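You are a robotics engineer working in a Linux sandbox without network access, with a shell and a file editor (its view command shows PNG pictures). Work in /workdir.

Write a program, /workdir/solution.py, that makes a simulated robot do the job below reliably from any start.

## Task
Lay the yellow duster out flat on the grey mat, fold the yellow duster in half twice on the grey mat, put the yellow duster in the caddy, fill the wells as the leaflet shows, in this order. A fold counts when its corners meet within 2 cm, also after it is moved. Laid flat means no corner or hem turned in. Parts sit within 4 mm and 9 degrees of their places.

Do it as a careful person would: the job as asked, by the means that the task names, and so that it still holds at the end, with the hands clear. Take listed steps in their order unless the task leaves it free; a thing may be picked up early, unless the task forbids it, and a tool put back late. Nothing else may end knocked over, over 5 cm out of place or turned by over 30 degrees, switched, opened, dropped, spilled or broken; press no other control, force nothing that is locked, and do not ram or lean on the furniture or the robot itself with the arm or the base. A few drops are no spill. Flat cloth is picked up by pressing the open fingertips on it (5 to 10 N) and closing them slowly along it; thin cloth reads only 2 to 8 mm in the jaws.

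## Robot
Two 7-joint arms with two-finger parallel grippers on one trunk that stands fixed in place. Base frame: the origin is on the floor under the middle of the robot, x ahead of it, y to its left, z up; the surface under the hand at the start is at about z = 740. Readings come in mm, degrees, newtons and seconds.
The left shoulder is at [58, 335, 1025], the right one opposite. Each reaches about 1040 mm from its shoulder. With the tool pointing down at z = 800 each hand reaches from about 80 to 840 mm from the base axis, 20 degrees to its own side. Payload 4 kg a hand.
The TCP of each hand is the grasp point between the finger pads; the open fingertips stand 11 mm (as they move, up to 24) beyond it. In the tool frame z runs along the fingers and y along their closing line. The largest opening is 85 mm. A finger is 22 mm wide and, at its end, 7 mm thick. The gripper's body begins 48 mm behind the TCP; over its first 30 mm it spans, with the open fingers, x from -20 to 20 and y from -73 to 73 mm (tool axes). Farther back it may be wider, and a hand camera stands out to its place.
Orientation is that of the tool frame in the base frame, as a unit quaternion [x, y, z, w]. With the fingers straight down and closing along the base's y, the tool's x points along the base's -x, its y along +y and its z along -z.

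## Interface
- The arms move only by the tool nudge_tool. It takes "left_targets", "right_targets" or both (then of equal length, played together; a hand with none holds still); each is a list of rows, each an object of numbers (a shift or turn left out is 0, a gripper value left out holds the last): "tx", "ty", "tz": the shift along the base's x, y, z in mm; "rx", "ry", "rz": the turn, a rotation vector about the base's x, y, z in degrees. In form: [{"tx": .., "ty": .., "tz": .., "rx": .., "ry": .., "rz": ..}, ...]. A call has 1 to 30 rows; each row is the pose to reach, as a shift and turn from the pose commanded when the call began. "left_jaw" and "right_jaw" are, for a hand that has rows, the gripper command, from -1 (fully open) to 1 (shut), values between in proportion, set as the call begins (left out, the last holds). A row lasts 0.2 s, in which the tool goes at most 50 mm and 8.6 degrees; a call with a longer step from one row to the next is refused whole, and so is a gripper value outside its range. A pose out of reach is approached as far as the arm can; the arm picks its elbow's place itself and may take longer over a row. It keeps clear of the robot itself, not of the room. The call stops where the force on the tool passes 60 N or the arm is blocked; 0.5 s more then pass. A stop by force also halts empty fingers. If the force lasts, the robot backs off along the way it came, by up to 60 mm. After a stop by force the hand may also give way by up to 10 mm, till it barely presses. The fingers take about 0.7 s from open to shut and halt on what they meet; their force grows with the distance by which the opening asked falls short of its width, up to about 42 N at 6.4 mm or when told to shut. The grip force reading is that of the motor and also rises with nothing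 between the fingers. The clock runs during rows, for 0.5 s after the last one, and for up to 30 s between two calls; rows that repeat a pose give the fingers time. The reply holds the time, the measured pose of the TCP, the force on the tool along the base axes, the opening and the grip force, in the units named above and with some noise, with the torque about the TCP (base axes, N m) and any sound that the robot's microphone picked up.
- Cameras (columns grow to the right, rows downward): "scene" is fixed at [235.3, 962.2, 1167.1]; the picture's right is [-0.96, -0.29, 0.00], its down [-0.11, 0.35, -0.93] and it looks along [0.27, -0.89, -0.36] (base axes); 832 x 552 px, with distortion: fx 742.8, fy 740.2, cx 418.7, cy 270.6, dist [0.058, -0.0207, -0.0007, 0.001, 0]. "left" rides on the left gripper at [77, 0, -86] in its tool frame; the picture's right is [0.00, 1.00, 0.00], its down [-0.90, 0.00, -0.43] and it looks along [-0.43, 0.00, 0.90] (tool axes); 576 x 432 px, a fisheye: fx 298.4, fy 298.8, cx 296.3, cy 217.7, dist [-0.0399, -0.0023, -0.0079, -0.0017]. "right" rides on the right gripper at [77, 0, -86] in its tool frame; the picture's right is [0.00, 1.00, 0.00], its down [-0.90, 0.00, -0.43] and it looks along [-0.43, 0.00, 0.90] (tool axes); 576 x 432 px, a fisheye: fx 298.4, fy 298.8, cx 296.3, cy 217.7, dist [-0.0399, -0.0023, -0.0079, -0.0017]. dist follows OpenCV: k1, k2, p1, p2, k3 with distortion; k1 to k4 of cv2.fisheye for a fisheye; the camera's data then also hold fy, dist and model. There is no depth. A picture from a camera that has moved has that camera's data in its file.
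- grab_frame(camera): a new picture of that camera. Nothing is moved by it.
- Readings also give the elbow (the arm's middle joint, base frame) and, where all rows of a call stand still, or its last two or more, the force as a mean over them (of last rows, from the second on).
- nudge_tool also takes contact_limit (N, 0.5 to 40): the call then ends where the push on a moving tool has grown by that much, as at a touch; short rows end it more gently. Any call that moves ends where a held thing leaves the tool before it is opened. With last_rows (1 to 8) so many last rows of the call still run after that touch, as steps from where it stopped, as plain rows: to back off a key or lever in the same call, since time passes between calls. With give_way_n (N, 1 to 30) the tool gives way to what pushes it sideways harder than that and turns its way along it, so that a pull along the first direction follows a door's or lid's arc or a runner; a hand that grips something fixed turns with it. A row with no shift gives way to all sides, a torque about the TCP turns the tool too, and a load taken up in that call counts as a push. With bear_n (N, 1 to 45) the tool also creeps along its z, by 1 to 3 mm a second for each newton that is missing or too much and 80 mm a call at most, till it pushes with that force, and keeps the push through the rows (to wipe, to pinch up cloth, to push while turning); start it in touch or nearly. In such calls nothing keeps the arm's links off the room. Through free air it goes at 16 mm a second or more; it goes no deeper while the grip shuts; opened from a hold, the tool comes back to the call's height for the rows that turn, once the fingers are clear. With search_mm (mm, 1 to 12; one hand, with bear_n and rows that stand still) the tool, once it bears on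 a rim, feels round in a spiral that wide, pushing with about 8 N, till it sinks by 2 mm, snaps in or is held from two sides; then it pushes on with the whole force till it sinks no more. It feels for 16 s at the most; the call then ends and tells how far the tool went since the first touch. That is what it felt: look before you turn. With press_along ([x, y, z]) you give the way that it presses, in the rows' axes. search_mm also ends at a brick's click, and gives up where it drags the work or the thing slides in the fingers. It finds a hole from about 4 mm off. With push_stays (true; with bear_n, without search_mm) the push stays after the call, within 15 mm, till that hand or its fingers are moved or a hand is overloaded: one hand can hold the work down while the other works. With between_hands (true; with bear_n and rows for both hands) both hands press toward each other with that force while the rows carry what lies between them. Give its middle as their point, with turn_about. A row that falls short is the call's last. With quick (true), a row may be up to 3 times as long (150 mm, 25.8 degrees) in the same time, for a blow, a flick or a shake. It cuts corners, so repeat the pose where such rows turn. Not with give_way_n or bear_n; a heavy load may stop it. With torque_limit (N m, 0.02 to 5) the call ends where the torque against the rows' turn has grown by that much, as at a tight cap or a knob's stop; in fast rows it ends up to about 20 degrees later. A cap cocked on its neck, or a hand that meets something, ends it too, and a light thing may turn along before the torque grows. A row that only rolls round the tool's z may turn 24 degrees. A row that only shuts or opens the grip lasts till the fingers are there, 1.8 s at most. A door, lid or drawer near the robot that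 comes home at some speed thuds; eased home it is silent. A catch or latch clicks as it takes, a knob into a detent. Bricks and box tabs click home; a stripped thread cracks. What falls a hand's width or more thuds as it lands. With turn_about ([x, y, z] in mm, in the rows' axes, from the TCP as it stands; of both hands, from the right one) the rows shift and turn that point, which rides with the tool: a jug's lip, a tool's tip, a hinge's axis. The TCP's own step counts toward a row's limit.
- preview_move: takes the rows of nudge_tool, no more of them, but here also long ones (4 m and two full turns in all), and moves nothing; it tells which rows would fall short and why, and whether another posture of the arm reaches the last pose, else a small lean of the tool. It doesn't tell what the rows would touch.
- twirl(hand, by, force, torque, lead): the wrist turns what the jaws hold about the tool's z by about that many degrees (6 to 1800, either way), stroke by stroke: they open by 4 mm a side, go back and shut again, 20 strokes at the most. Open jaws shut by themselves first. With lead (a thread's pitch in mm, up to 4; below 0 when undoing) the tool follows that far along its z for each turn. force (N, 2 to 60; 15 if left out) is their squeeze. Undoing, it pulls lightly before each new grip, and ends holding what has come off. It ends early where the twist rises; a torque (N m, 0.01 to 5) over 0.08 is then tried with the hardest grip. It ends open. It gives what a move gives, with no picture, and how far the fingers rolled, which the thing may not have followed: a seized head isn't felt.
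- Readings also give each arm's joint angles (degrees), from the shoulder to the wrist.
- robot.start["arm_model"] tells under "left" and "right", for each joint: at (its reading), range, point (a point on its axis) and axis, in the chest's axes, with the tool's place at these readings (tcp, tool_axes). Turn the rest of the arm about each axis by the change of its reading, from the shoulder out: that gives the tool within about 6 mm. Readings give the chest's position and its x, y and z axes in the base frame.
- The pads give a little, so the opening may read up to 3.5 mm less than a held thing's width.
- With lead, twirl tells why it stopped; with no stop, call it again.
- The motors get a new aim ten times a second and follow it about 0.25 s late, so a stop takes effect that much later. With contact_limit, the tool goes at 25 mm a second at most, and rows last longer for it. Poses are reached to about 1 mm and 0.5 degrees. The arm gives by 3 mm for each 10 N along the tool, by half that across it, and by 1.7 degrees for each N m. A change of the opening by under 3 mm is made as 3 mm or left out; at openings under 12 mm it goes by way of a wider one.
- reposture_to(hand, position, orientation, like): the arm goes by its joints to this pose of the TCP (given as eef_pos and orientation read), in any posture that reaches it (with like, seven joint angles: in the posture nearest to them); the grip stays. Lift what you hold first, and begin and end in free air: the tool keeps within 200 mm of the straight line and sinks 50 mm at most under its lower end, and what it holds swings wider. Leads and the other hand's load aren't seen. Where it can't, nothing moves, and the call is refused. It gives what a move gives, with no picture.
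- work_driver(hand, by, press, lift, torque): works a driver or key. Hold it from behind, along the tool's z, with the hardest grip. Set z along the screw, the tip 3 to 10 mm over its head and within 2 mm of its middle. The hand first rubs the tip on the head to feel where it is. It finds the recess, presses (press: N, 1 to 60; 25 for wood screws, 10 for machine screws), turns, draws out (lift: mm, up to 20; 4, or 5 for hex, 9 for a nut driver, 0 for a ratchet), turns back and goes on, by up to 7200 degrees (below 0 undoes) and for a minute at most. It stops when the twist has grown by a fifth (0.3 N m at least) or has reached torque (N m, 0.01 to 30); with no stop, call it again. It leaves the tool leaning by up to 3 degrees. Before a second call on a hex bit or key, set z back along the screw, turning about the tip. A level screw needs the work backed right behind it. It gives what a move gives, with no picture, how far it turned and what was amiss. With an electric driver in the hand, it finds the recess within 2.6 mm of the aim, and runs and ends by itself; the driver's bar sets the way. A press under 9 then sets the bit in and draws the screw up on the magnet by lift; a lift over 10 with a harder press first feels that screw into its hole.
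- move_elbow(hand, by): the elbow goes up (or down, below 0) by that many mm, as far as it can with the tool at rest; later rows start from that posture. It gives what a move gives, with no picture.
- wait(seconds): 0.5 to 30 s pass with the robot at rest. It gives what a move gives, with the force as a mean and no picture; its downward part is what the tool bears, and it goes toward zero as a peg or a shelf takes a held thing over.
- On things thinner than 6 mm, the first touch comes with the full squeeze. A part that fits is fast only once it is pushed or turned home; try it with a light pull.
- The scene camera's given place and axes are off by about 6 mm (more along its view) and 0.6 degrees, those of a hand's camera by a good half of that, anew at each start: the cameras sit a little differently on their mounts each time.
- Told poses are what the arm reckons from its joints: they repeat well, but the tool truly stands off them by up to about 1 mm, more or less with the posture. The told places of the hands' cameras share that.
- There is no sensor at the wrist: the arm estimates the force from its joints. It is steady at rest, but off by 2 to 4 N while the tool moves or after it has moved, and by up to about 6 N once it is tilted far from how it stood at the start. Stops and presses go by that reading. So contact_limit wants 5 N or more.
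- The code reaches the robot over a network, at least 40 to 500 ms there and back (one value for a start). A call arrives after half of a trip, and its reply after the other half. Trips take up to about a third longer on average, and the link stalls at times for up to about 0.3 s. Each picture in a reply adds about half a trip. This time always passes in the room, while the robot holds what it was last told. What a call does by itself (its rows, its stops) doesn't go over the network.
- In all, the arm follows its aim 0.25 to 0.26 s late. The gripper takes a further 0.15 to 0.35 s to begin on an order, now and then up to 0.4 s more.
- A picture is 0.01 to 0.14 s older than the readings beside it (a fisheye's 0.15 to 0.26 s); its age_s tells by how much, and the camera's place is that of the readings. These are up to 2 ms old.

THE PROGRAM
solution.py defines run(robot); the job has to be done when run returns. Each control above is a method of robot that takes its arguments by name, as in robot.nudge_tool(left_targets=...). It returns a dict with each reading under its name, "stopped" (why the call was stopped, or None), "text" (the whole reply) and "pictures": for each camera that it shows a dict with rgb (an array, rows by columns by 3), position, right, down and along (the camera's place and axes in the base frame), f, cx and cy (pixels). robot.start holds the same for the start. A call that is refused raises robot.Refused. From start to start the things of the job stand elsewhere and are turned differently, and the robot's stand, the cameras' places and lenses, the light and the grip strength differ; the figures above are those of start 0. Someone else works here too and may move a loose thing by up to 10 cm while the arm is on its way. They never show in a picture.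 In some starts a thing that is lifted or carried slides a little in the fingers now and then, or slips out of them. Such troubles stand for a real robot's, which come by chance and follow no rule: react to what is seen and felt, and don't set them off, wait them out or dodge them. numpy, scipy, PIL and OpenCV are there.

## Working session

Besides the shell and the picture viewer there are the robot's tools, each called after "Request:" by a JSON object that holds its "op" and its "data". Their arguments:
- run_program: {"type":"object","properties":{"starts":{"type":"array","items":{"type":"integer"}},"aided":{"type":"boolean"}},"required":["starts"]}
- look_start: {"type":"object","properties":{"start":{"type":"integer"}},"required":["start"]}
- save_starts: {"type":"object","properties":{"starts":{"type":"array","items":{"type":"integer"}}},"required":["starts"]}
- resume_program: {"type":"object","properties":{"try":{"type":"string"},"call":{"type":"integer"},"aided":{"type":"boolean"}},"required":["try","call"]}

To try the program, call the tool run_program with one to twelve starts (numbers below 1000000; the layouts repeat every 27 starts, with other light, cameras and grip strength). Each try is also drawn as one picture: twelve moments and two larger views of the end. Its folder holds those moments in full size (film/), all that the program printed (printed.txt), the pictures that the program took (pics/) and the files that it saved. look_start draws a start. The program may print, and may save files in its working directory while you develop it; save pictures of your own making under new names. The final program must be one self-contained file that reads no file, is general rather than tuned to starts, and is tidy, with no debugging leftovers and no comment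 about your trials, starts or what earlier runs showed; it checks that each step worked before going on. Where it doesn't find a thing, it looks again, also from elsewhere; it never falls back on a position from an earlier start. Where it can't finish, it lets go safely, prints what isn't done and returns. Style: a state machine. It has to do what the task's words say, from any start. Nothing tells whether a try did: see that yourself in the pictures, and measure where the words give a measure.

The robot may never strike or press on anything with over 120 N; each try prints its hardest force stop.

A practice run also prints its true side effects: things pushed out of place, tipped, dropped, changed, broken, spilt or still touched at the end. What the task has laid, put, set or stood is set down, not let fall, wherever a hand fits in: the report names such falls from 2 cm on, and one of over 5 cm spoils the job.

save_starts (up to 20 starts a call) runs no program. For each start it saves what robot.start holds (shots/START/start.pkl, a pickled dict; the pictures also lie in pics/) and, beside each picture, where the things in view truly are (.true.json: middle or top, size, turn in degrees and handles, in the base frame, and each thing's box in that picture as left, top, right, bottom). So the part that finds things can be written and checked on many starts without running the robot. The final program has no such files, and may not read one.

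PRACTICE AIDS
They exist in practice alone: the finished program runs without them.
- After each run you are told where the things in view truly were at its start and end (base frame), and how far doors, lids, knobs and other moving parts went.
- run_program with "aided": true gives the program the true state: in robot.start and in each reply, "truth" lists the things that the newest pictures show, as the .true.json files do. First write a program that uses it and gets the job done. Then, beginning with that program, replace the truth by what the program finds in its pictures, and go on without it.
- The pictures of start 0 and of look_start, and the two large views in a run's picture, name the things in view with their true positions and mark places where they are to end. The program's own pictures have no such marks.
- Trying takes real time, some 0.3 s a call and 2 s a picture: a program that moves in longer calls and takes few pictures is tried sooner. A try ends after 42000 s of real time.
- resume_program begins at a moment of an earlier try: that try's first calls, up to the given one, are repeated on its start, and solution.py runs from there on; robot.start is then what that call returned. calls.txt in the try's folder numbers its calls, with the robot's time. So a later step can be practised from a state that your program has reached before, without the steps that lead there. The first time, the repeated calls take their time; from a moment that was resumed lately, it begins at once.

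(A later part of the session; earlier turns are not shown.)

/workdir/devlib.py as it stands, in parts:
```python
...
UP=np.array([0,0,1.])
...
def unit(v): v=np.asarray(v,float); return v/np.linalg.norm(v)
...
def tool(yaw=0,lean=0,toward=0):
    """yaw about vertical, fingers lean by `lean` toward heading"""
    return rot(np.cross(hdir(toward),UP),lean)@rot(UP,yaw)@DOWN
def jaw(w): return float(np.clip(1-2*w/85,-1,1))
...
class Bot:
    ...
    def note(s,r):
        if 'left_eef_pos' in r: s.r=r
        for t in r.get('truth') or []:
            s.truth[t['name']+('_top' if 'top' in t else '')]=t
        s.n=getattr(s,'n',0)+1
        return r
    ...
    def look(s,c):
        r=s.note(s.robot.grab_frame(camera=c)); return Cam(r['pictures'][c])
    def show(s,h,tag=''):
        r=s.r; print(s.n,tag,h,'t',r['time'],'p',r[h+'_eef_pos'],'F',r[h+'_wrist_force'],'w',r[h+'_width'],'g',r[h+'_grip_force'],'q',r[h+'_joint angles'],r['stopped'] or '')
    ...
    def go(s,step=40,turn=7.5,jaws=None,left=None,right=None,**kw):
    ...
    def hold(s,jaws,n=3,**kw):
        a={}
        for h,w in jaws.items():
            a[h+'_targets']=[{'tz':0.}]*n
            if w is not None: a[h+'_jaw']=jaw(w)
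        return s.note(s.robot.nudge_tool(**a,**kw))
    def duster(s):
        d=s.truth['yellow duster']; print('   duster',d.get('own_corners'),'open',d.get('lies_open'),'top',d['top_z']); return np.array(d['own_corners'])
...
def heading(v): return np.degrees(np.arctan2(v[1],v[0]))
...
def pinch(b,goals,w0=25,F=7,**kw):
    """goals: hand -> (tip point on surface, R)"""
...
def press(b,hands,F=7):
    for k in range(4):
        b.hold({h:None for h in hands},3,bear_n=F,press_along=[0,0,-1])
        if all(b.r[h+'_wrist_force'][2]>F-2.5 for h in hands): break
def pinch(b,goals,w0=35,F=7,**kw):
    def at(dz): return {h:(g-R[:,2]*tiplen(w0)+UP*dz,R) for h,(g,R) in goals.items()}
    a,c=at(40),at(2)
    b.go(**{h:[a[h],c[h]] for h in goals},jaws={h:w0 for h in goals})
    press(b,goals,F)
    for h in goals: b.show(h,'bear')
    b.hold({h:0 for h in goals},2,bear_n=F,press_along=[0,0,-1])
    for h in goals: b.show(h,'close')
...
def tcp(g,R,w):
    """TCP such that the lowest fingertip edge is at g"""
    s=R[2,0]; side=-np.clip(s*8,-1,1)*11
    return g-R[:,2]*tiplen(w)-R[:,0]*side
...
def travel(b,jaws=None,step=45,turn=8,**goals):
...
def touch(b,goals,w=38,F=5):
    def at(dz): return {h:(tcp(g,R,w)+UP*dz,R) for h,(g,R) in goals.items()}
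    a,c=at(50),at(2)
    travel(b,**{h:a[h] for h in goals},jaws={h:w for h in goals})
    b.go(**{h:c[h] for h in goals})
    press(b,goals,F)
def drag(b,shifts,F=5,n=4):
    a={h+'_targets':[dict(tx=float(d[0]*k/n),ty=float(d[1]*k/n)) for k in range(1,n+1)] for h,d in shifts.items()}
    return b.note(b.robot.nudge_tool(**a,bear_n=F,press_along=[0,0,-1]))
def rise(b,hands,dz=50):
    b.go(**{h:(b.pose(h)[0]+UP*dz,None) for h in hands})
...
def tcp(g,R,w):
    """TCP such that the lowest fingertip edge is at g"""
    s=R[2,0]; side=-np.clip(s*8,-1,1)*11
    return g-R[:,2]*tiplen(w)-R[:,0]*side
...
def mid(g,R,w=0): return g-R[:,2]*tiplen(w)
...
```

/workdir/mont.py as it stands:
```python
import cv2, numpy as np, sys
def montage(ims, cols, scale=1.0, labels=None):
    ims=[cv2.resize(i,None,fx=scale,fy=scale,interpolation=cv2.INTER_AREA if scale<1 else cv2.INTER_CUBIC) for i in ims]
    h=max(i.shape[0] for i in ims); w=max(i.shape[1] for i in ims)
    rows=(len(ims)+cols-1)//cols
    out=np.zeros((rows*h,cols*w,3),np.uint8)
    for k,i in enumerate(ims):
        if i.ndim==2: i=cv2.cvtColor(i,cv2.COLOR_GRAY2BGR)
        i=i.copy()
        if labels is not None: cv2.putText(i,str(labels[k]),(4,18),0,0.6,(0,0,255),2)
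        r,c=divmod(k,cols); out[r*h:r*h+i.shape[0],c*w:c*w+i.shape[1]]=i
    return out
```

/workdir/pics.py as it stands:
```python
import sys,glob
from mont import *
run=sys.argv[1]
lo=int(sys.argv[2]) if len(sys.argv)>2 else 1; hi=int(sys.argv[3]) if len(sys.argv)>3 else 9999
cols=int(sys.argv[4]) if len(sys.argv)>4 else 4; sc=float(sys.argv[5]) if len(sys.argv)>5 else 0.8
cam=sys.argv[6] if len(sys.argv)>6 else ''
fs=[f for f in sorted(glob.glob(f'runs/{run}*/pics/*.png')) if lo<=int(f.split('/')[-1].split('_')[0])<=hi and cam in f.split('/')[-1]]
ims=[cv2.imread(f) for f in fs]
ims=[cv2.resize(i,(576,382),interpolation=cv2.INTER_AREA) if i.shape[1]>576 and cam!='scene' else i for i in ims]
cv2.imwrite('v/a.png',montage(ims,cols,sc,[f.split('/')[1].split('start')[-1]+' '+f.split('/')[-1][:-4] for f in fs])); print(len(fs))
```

View /workdir/v/a.png

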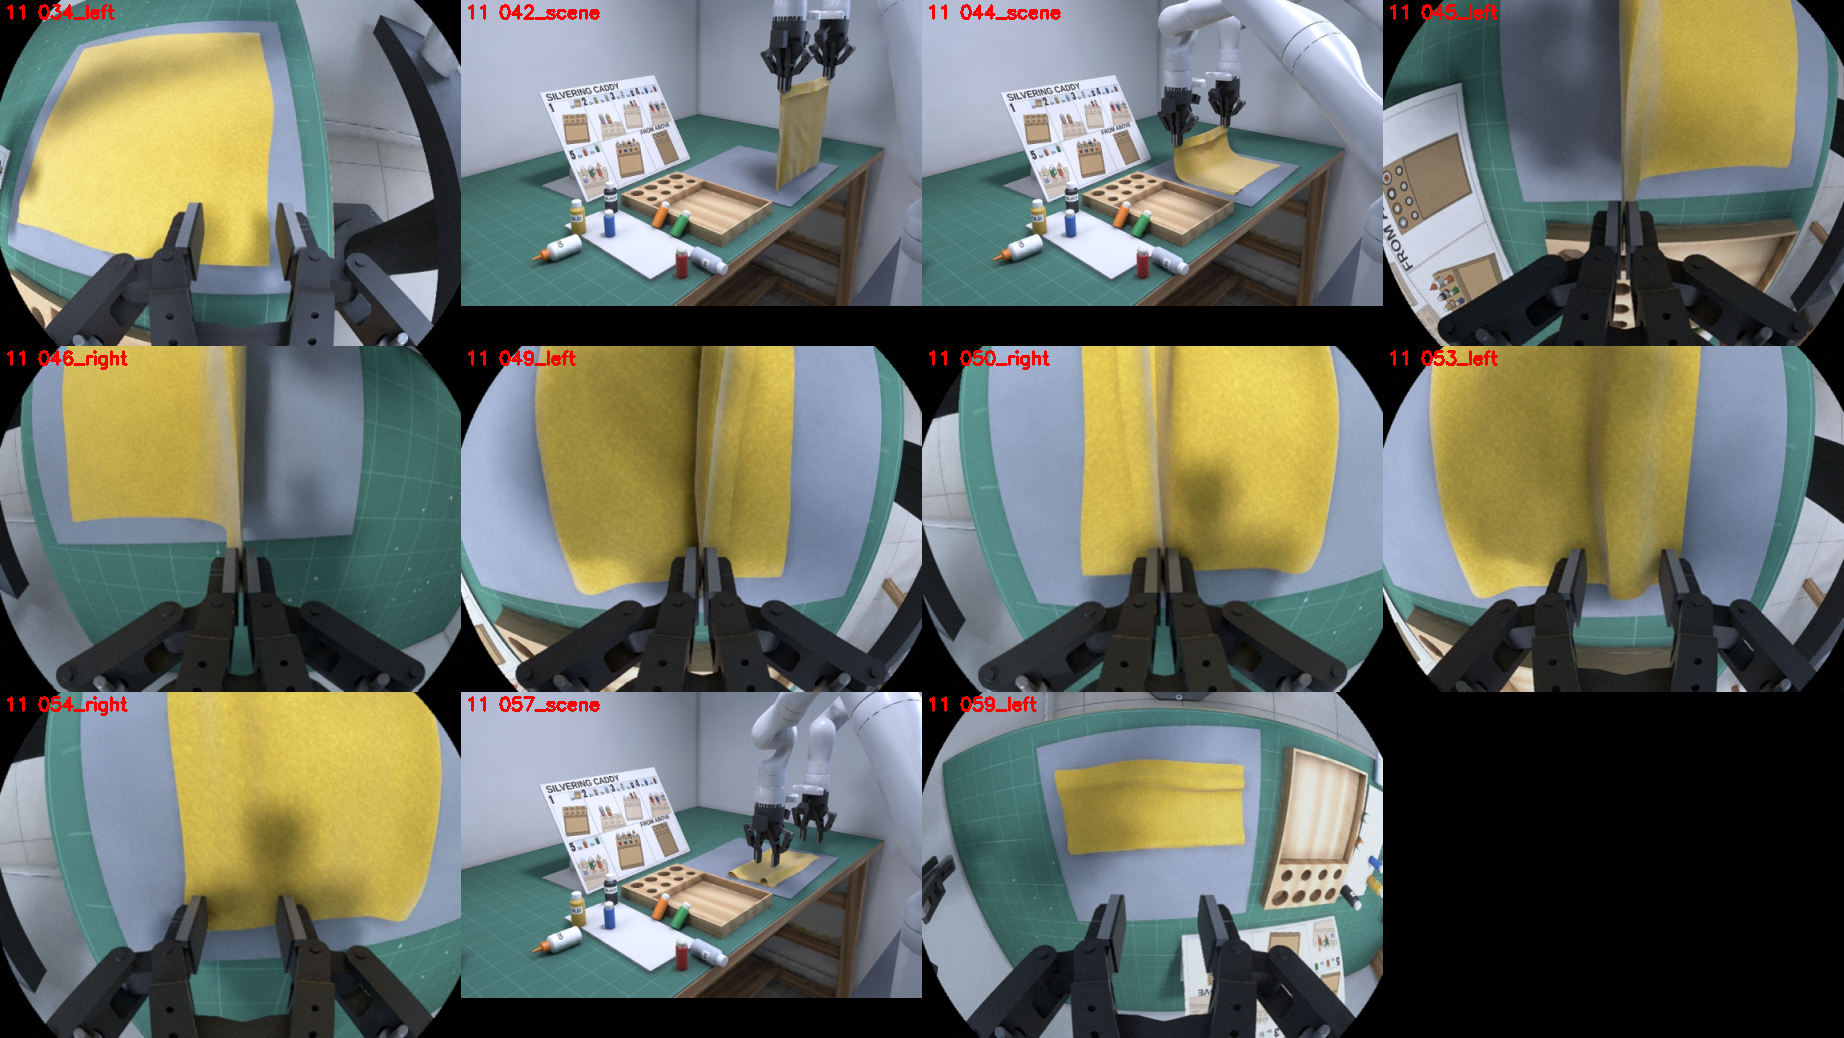

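```bash
cd /workdir; cat >> devlib.py <<'EOF'
def unpinch(b,outs,F=9,w=40):
    press(b,outs,F)
    a={h+'_targets':[dict(tx=float(d[0]*k),ty=float(d[1]*k),tz=-1.5*k) for k in (.3,.7,1,1)] for h,d in outs.items()}
    b.note(b.robot.nudge_tool(**a,**{h+'_jaw':jaw(w) for h in outs},bear_n=F,press_along=[0,0,-1]))
    for h in outs: b.show(h,'open')
def view1(b,M,tag=''):
    travel(b,left=(np.array([M[0]-30,M[1]+10,950]),tool(180)))
    c=b.look('left'); print(tag,end=''); return b.duster()
def fold2(b,M,C,ie=30,ye=100,w0=40,F=8):
    ey=unit((C[1]+C[2]-C[0]-C[3])*[1,1,0]); ex=np.cross(ey,UP); yw=heading(ex); h='left'
    R=lambda l=0: tool(yw+180,l,yw+90)
    g=(C[1]+C[2])/2+ex*68-ey*ie; g[2]=746
    travel(b,left=(g+UP*80,R()))
    pinch(b,{h:(g,R())},w0,F); b.look('left')
    M=M.copy(); M[2]=745; L=302-ie-w0/2; M=M+ex*((g-M)@ex)
    at=lambda y,z,l=0: (mid(M+ey*(ye-y)+UP*z,R(l)),R(l))
    b.go(left=[at(-10,100),at(-10,L+22)],step=20); b.look('scene'); b.duster(); b.show(h)
    b.go(left=[at(0,L+8),at(185,L-160)],step=15); b.look('scene'); b.look('left'); C=b.duster()
    t=(C[0]+C[3])/2+ex*68-ey*(ie+w0/2); t[2]=749
    fin=lambda y,z,l: (mid(t-ey*y+UP*z,R(l)),R(l))
    b.go(left=[fin(60,75,10),fin(2,28,25),fin(3,11,20),fin(3,3,0)],step=15,turn=5)
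    b.look('left'); b.look('scene'); b.duster()
    unpinch(b,{h:ey*w0/2},w=w0+2)
    b.look('left'); b.duster()
    rise(b,[h])
    b.look('scene')
    return view1(b,M,'folded')
EOF
cat > solution.py <<'EOF'
import sys; sys.path.insert(0,'/workdir')
from devlib import *
def run(robot):
    b=Bot(robot); b.hold({'left':None},1); b.look('left')
    M=np.array(b.truth['grey mat']['centre']); C=b.duster()
    fold2(b,M,C)
EOF
tail -2 runs/017_start11/calls.txt
```

```text
45 77.5 s nudge_tool
46 77.8 s grab_frame
```

Request:
{"op": "resume_program", "data": {"try": "017_start11", "call": 46, "aided": true}}

```text
start 11: the program ran to its end; ended at 114 s after 25 calls; force stops 0; side effects: none; picture: runs/018_start11/film.png
truly, at the start (base frame, mm): yellow duster middle [735.0, -456.0, 741.0], its own corners [[940.0, -536.0, 741.0], [815.0, -261.0, 742.0], [538.0, -385.0, 741.0], [680.0, -540.0, 749.0]], 98% lying open; grey mat top [595.0, -100.0, 744.0], turned -86.0 degrees; caddy top [531.0, 220.0, 746.0], turned -90.0 degrees; caddy middle [580.0, 220.0, 755.0], turned -90.0 degrees; silver paint bottle middle [399.0, 395.0, 755.0], turned -94.0 degrees; gold paint bottle middle [690.0, 477.0, 783.0], turned -159.0 degrees; black paint bottle middle [715.0, 368.0, 783.0], turned -123.0 degrees; white glue bottle middle [648.0, 558.0, 757.0], turned -7.0 degrees; red paint dauber middle [423.0, 445.0, 770.0], turned -60.0 degrees; blue paint dauber middle [628.0, 443.0, 776.0], turned 170.0 degrees; green paint dauber middle [520.0, 338.0, 769.0], turned 103.0 degrees; orange paint dauber middle [580.0, 337.0, 770.0], turned 56.0 degrees; grey mat middle [595.0, -100.0, 742.0], turned -86.0 degrees; bottle board middle [595.0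, 422.0, 743.0], turned -93.0 degrees
truly, at the end (base frame, mm): yellow duster middle [542.0, -94.0, 755.0], its own corners [[523.0, -65.0, 745.0], [633.0, -65.0, 746.0], [507.0, -107.0, 748.0], [464.0, -20.0, 751.0]], 34% lying open; grey mat top [595.0, -100.0, 744.0], turned -86.0 degrees; caddy top [531.0, 220.0, 746.0], turned -90.0 degrees; caddy middle [580.0, 220.0, 755.0], turned -90.0 degrees; silver paint bottle middle [399.0, 395.0, 755.0], turned -94.0 degrees; gold paint bottle middle [690.0, 477.0, 783.0], turned -159.0 degrees; black paint bottle middle [715.0, 368.0, 783.0], turned -123.0 degrees; white glue bottle middle [648.0, 558.0, 757.0], turned -7.0 degrees; red paint dauber middle [423.0, 445.0, 770.0], turned -60.0 degrees; blue paint dauber middle [628.0, 443.0, 776.0], turned 170.0 degrees; green paint dauber middle [520.0, 338.0, 769.0], turned 103.0 degrees; orange paint dauber middle [580.0, 337.0, 770.0], turned 56.0 degrees; grey mat middle [595.0, -100.0, 742.0], turned -86.0 degrees
   duster [[471.0, -258.0, 745.0], [469.0, 41.0, 745.0], [469.0, 40.0, 746.0], [475.0, -259.0, 746.0]] open 0.51 top 762.0
5 bear left t 87.5 p [537.7, 12.2, 768.0] F [0.1, 1.0, 6.2] w 40.5 g 1.1 q [42.2, 53.1, 16.4, 78.2, -16.9, 51.2, -22.1] 
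6 close left t 90.0 p [539.0, 12.4, 769.3] F [1.3, 1.3, 8.6] w 2.1 g 38.7 q [42.1, 52.9, 16.4, 78.2, -16.9, 51.1, -22.3] 
   duster [[522.0, -65.0, 745.0], [595.0, 70.0, 854.0], [512.0, 63.0, 993.0], [462.0, -19.0, 758.0]] open 0.16 top 1028.0
9  left t 94.0 p [535.4, 9.4, 1038.5] F [0.8, -0.8, -0.6] w 2.1 g 39.1 q [41.8, 38.7, 18.3, 53.2, -11.3, 90.0, -27.7] 
   duster [[523.0, -65.0, 745.0], [633.0, -67.0, 745.0], [510.0, -143.0, 805.0], [464.0, -20.0, 751.0]] open 0.35 top 851.0
   duster [[523.0, -65.0, 745.0], [634.0, -66.0, 746.0], [537.0, -120.0, 795.0], [464.0, -20.0, 751.0]] open 0.33 top 842.0
20 open left t 109.2 p [553.7, -144.2, 818.6] F [1.9, -0.5, 0.6] w 42.0 g 0.0 q [50.7, 70.8, 24.2, 27.4, -17.8, 88.1, -41.0] 
   duster [[523.0, -65.0, 745.0], [633.0, -65.0, 746.0], [507.0, -107.0, 748.0], [464.0, -20.0, 751.0]] open 0.34 top 804.0
folded   duster [[523.0, -65.0, 745.0], [633.0, -65.0, 746.0], [507.0, -107.0, 748.0], [464.0, -20.0, 751.0]] open 0.34 top 804.0
```

```bash
cd /workdir; python pics.py 018_start 60 999 4 0.8
```

```text
11
```

View /workdir/v/a.png

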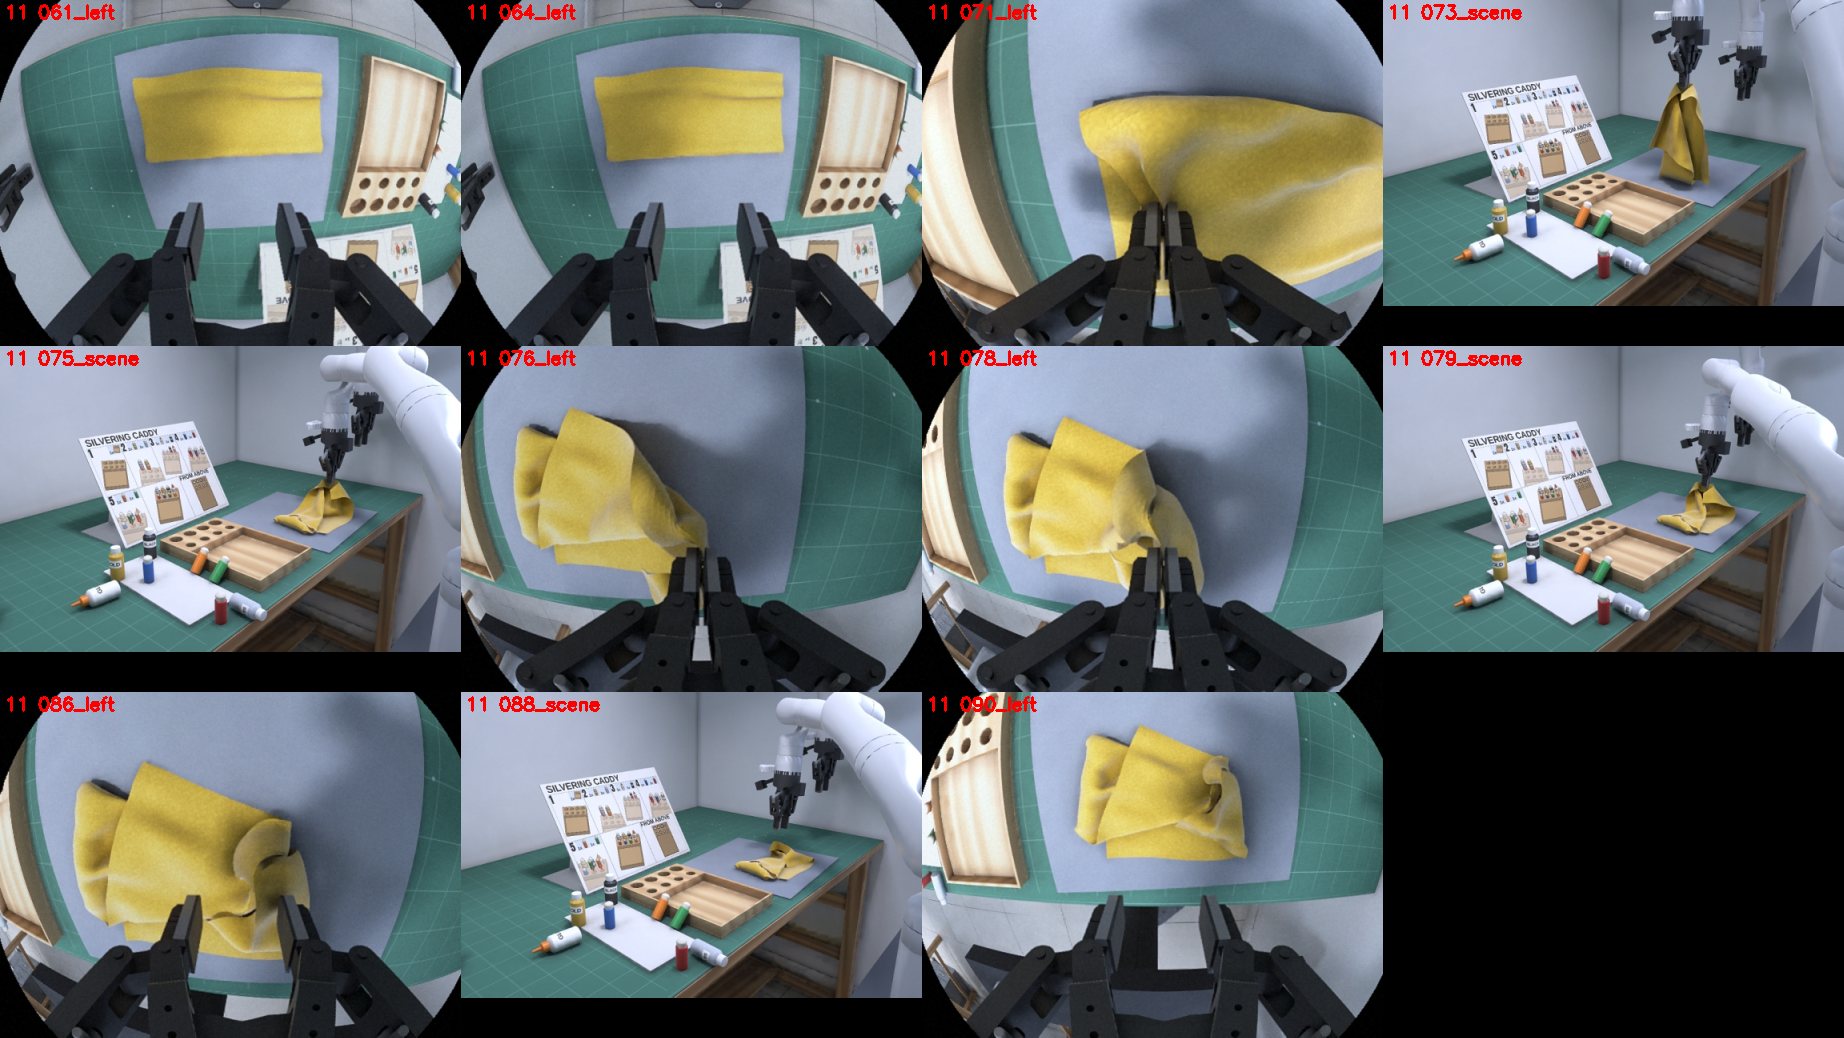

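```bash
cd /workdir; cat > solution.py <<'EOF'
import sys; sys.path.insert(0,'/workdir')
from devlib import *
def run(robot):
    b=Bot(robot); b.hold({'left':None},1); b.look('left')
    M=np.array(b.truth['grey mat']['centre']); C=b.duster()
    ey=unit((C[1]+C[2]-C[0]-C[3])*[1,1,0]); ex=np.cross(ey,UP); yw=heading(ex)
    E=(C[0]+C[1])/2; E[2]=745
    travel(b,left=(E+[0,250,200],tool(180)))
    touch(b,{'right':(E+ex*25+UP,tool(yw+180))},w=0,F=6); b.look('right')
    drag(b,{'right':ex*24},6); b.show('right','drag')
    rise(b,['right'],60); b.look('right')
    travel(b,right=(E+[-10,0,120],tool(yw+90))); b.look('right'); b.duster()
    R=tool(yw+180,7,yw)
    travel(b,right=(E+UP*90,R))
    pinch(b,{'right':(E+ex*3,R)},44,8); b.look('right')
    rise(b,['right'],60); b.look('right'); b.look('scene'); b.show('right'); b.duster()
EOF

```

```text
(no output)
```

Request:
{"op": "resume_program", "data": {"try": "017_start11", "call": 46, "aided": true}}

```text
start 11: the program ran to its end; ended at 113 s after 20 calls; force stops 0; side effects: sk cloth is still touched; picture: runs/019_start11/film.png
truly, at the start (base frame, mm): yellow duster middle [735.0, -456.0, 741.0], its own corners [[940.0, -536.0, 741.0], [815.0, -261.0, 742.0], [538.0, -385.0, 741.0], [680.0, -540.0, 749.0]], 98% lying open; grey mat top [595.0, -100.0, 744.0], turned -86.0 degrees; caddy top [531.0, 220.0, 746.0], turned -90.0 degrees; caddy middle [580.0, 220.0, 755.0], turned -90.0 degrees; silver paint bottle middle [399.0, 395.0, 755.0], turned -94.0 degrees; gold paint bottle middle [690.0, 477.0, 783.0], turned -159.0 degrees; black paint bottle middle [715.0, 368.0, 783.0], turned -123.0 degrees; white glue bottle middle [648.0, 558.0, 757.0], turned -7.0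 degrees; red paint dauber middle [423.0, 445.0, 770.0], turned -60.0 degrees; blue paint dauber middle [628.0, 443.0, 776.0], turned 170.0 degrees; green paint dauber middle [520.0, 338.0, 769.0], turned 103.0 degrees; orange paint dauber middle [580.0, 337.0, 770.0], turned 56.0 degrees; grey mat middle [595.0, -100.0, 742.0], turned -86.0 degrees; bottle board middle [595.0, 422.0, 743.0], turned -93.0 degrees
truly, at the end (base frame, mm): yellow duster middle [540.0, -107.0, 750.0], its own corners [[471.0, -258.0, 745.0], [469.0, 41.0, 745.0], [441.0, -6.0, 745.0], [472.0, -244.0, 746.0]], 50% lying open; grey mat top [595.0, -100.0, 744.0], turned -86.0 degrees; caddy top [531.0, 220.0, 746.0], turned -90.0 degrees; caddy middle [580.0, 220.0, 755.0], turned -90.0 degrees; silver paint bottle middle [399.0, 395.0, 755.0], turned -94.0 degrees; gold paint bottle middle [690.0, 477.0, 783.0], turned -159.0 degrees; black paint bottle middle [715.0, 368.0, 783.0], turned -123.0 degrees; white glue bottle middle [648.0, 558.0, 757.0], turned -7.0 degrees; red paint dauber middle [423.0, 445.0, 770.0], turned -60.0 degrees; blue paint dauber middle [628.0, 443.0, 776.0], turned 170.0 degrees; green paint dauber middle [520.0, 338.0, 769.0], turned 103.0 degrees; orange paint dauber middle [580.0, 337.0, 770.0], turned 56.0 degrees; grey mat middle [595.0, -100.0, 742.0], turned -86.0 degrees; bottle board middle [595.0, 422.0, 743.0], turned -93.0 degrees; caddy leaflet middle [908.0, 171.0, 873.0], turned -87.0 degrees
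   duster [[471.0, -258.0, 745.0], [469.0, 41.0, 745.0], [469.0, 40.0, 746.0], [475.0, -259.0, 746.0]] open 0.51 top 762.0
8 drag right t 92.3 p [517.9, -107.1, 769.4] F [-1.9, 0.2, 4.4] w 0.0 g 30.3 q [26.4, 46.2, 1.2, 92.9, -1.6, 41.1, -23.8] 
   duster [[471.0, -258.0, 745.0], [469.0, 41.0, 745.0], [471.0, 32.0, 748.0], [477.0, -251.0, 746.0]] open 0.48 top 763.0
15 bear right t 104.2 p [481.0, -107.5, 767.9] F [-0.7, -1.4, 9.0] w 44.1 g 0.9 q [32.5, 41.0, 3.7, 107.2, 2.4, 25.6, -31.4] 
16 close right t 110.2 p [481.7, -107.1, 770.2] F [2.1, -1.8, 7.1] w 4.5 g 5.7 q [32.3, 40.7, 3.6, 107.2, 2.4, 25.6, -31.1] 
20  right t 112.2 p [480.6, -108.3, 826.1] F [-0.2, 0.6, -3.3] w 1.5 g 38.9 q [32.3, 34.4, 3.5, 105.1, 2.4, 34.6, -30.7] 
   duster [[471.0, -258.0, 745.0], [469.0, 41.0, 745.0], [441.0, -6.0, 745.0], [472.0, -244.0, 746.0]] open 0.5 top 806.0
```

```bash
cd /workdir; python pics.py 019_start 62 999 3 1
```

```text
8
```

View /workdir/v/a.png

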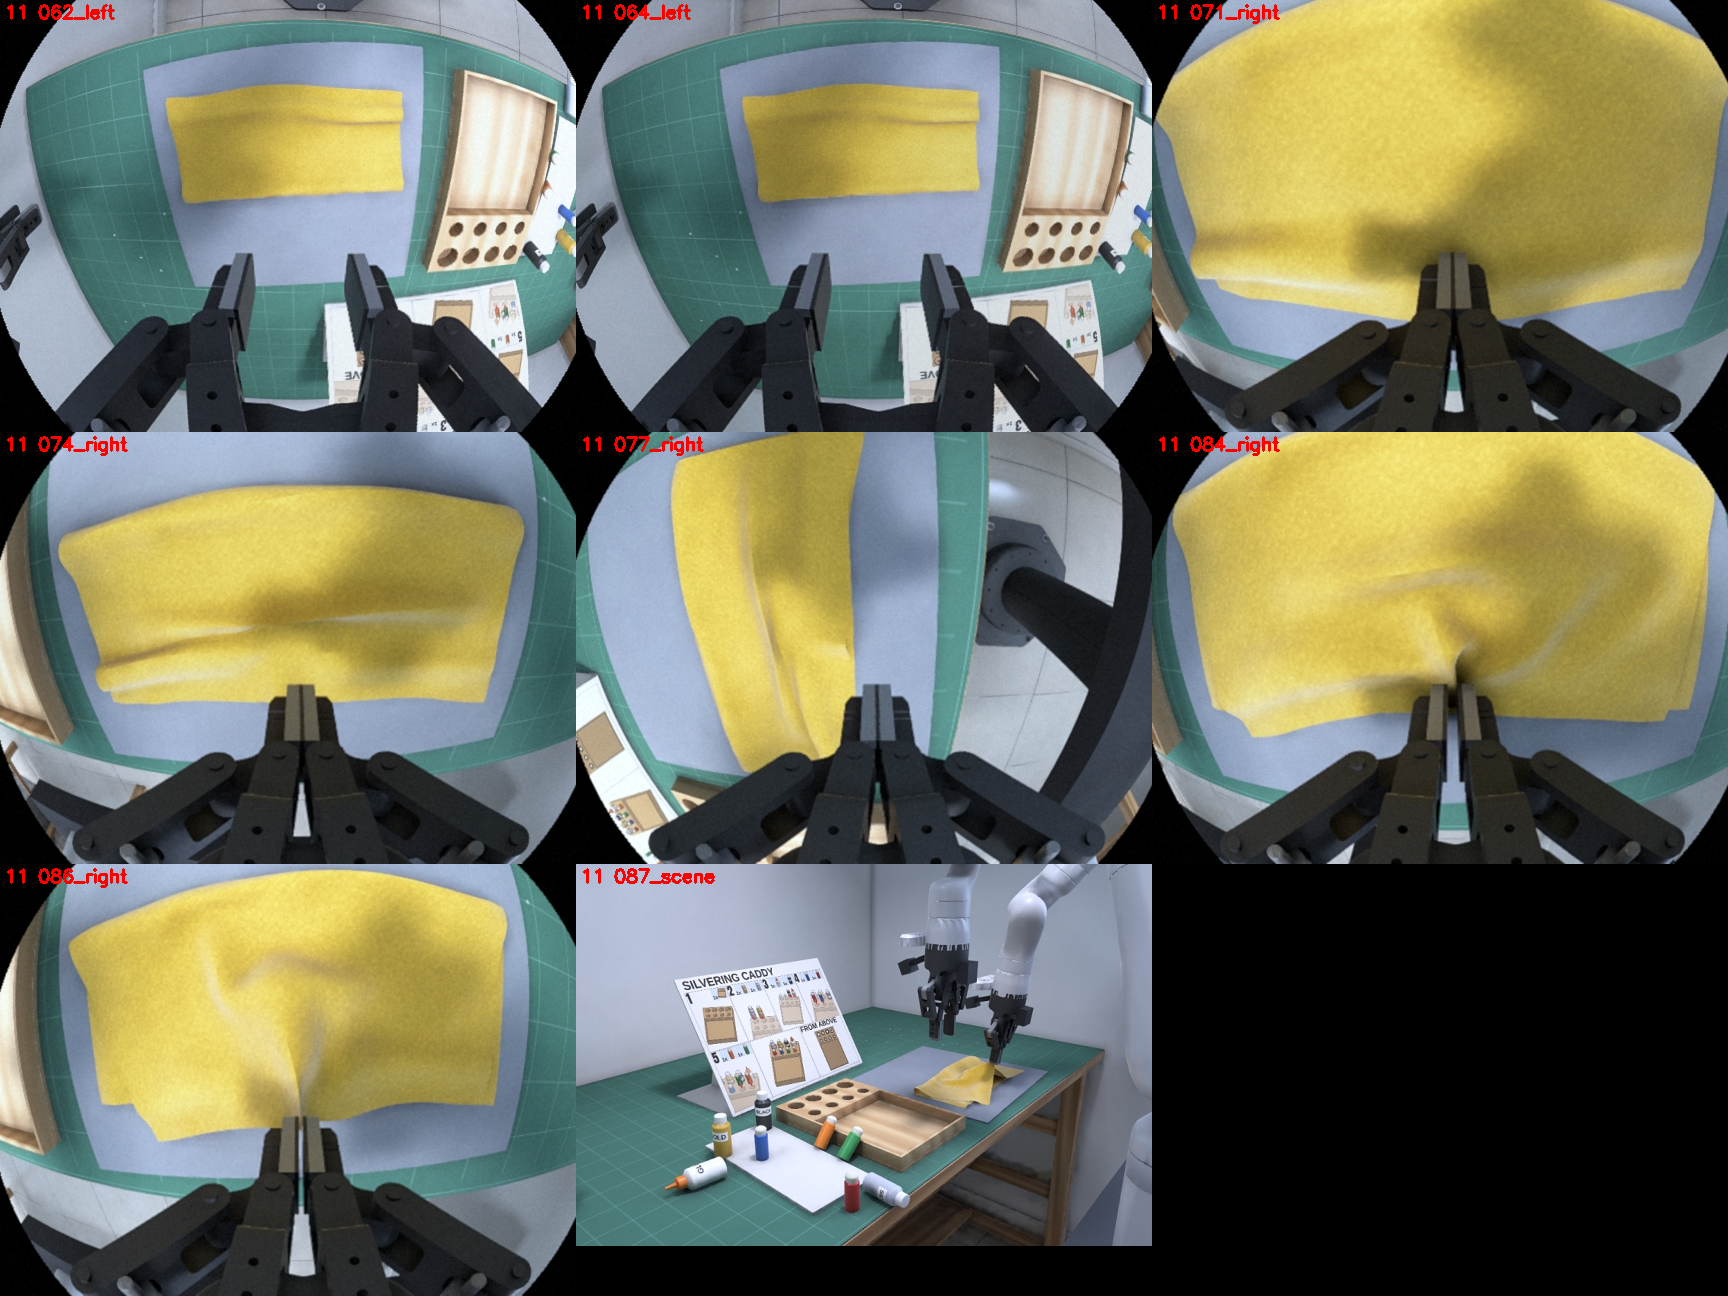

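```bash
cd /workdir; cat >> devlib.py <<'EOF'
def pinch2(b,h,E,out,R,d1=16,d2=10,w0=52,F=8):
    """E: point on the end hem; out: outward direction"""
    touch(b,{h:(E-out*(8+w0/2+3),R)},w0,6)
    drag(b,{h:-out*d1},6); b.show(h,'drag')
    rise(b,[h],12); b.look(h); b.duster()
    p=tcp(E-out*(2+7+w0/2),R,w0)
    b.go(**{h:[(p+UP*12,R),(p+UP*2,R)]})
    press(b,[h],F); b.show(h,'bear')
    drag(b,{h:-out*d2},F); b.look(h)
    b.hold({h:0},2,bear_n=F,press_along=[0,0,-1]); b.show(h,'close'); b.look(h); b.duster()
EOF
cat > solution.py <<'EOF'
import sys; sys.path.insert(0,'/workdir')
from devlib import *
def run(robot):
    b=Bot(robot); b.hold({'left':None},1); b.look('left')
    M=np.array(b.truth['grey mat']['centre']); C=b.duster()
    ey=unit((C[1]+C[2]-C[0]-C[3])*[1,1,0]); ex=np.cross(ey,UP); yw=heading(ex)
    E=(C[0]+C[3])/2+ex*65; E[2]=746; h='right'
    travel(b,left=(E+[0,400,150],tool(90,35,-90)))
    pinch2(b,h,E,-ey,tool(yw+180))
    rise(b,[h],60); b.look(h); b.look('left'); b.show(h); b.duster()
    M=M.copy(); M[2]=745; L=302-50; M=M+ex*((E-M)@ex); R=lambda l=0: tool(yw+180,l,yw-90)
    at=lambda y,z,l=0: (mid(M+ey*(-130+y)+UP*z,R(l)),R(l))
    b.go(right=[at(-10,100),at(-10,L+22)],step=20); b.look('scene'); b.look('left'); b.duster(); b.show(h)
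    travel(b,left=(E+[0,500,200],None))
    b.go(right=[at(0,L+8),at(185,L-160)],step=15); b.look('scene'); b.look(h); C=b.duster()
EOF

```

```text
(no output)
```

Request:
{"op": "resume_program", "data": {"try": "017_start11", "call": 46, "aided": true}}

```text
start 11: the program ran to its end; ended at 111 s after 25 calls; force stops 0; side effects: sk cloth is still touched; picture: runs/020_start11/film.png
truly, at the start (base frame, mm): yellow duster middle [735.0, -456.0, 741.0], its own corners [[940.0, -536.0, 741.0], [815.0, -261.0, 742.0], [538.0, -385.0, 741.0], [680.0, -540.0, 749.0]], 98% lying open; grey mat top [595.0, -100.0, 744.0], turned -86.0 degrees; caddy top [531.0, 220.0, 746.0], turned -90.0 degrees; caddy middle [580.0, 220.0, 755.0], turned -90.0 degrees; silver paint bottle middle [399.0, 395.0, 755.0], turned -94.0 degrees; gold paint bottle middle [690.0, 477.0, 783.0], turned -159.0 degrees; black paint bottle middle [715.0, 368.0, 783.0], turned -123.0 degrees; white glue bottle middle [648.0, 558.0, 757.0], turned -7.0 degrees; red paint dauber middle [423.0, 445.0, 770.0], turned -60.0 degrees; blue paint dauber middle [628.0, 443.0, 776.0], turned 170.0 degrees; green paint dauber middle [520.0, 338.0, 769.0], turned 103.0 degrees; orange paint dauber middle [580.0, 337.0, 770.0], turned 56.0 degrees; grey mat middle [595.0, -100.0, 742.0], turned -86.0 degrees; bottle board middle [595.0, 422.0, 743.0], turned -93.0 degrees
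truly, at the end (base frame, mm): yellow duster middle [560.0, -122.0, 785.0], its own corners [[485.0, -94.0, 806.0], [530.0, -259.0, 745.0], [511.0, -213.0, 745.0], [485.0, -72.0, 842.0]], 27% lying open; grey mat top [595.0, -100.0, 744.0], turned -86.0 degrees; caddy top [531.0, 220.0, 746.0], turned -90.0 degrees; caddy middle [580.0, 220.0, 755.0], turned -90.0 degrees; silver paint bottle middle [399.0, 395.0, 755.0], turned -94.0 degrees; gold paint bottle middle [690.0, 477.0, 783.0], turned -159.0 degrees; black paint bottle middle [715.0, 368.0, 783.0], turned -123.0 degrees; white glue bottle middle [648.0, 558.0, 757.0], turned -7.0 degrees; red paint dauber middle [423.0, 445.0, 770.0], turned -60.0 degrees; blue paint dauber middle [628.0, 443.0, 776.0], turned 170.0 degrees; green paint dauber middle [520.0, 338.0, 769.0], turned 103.0 degrees; orange paint dauber middle [580.0, 337.0, 770.0], turned 56.0 degrees; grey mat middle [595.0, -100.0, 742.0], turned -86.0 degrees; bottle board middle [595.0, 422.0, 743.0], turned -93.0 degrees; caddy leaflet middle [908.0, 171.0, 873.0], turned -87.0 degrees
   duster [[471.0, -258.0, 745.0], [469.0, 41.0, 745.0], [469.0, 40.0, 746.0], [475.0, -259.0, 746.0]] open 0.51 top 762.0
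7 drag right t 88.7 p [538.6, -206.9, 766.2] F [0.9, -3.0, 6.5] w 52.8 g 2.5 q [15.9, 45.1, 2.4, 96.4, -2.3, 38.6, -11.9] 
   duster [[471.0, -258.0, 745.0], [469.0, 41.0, 745.0], [470.0, 40.0, 747.0], [480.0, -253.0, 746.0]] open 0.5 top 763.0
11 bear right t 92.5 p [538.3, -222.1, 765.7] F [-2.2, -0.9, 8.1] w 52.5 g 2.2 q [13.5, 44.8, 1.7, 97.2, -2.2, 37.9, -9.5] 
14 close right t 96.8 p [540.0, -209.8, 769.5] F [0.5, 1.5, 8.3] w 9.3 g 38.4 q [14.9, 44.6, 1.8, 96.7, -2.3, 38.2, -10.5] 
   duster [[495.0, -249.0, 760.0], [469.0, 41.0, 745.0], [468.0, 39.0, 745.0], [501.0, -253.0, 759.0]] open 0.46 top 771.0
18  right t 98.3 p [537.0, -212.4, 824.2] F [0.8, 0.8, -0.8] w 8.7 g 37.6 q [15.1, 38.9, 2.2, 95.0, -1.9, 46.0, -10.9] 
   duster [[483.0, -236.0, 801.0], [470.0, 29.0, 745.0], [468.0, 25.0, 746.0], [492.0, -247.0, 804.0]] open 0.44 top 821.0
   duster [[499.0, -279.0, 1008.0], [507.0, -251.0, 755.0], [507.0, -239.0, 762.0], [508.0, -282.0, 1021.0]] open 0.09 top 1039.0
21  right t 102.2 p [538.1, -241.1, 1043.2] F [1.8, 0.6, -2.9] w 8.7 g 37.9 q [12.0, 24.8, 2.6, 75.1, -1.1, 80.2, -8.7] 
   duster [[485.0, -94.0, 806.0], [530.0, -259.0, 745.0], [511.0, -213.0, 745.0], [485.0, -72.0, 842.0]] open 0.27 top 861.0
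```

```bash
cd /workdir; python pics.py 020_start 65 999 3 1
```

```text
9
```

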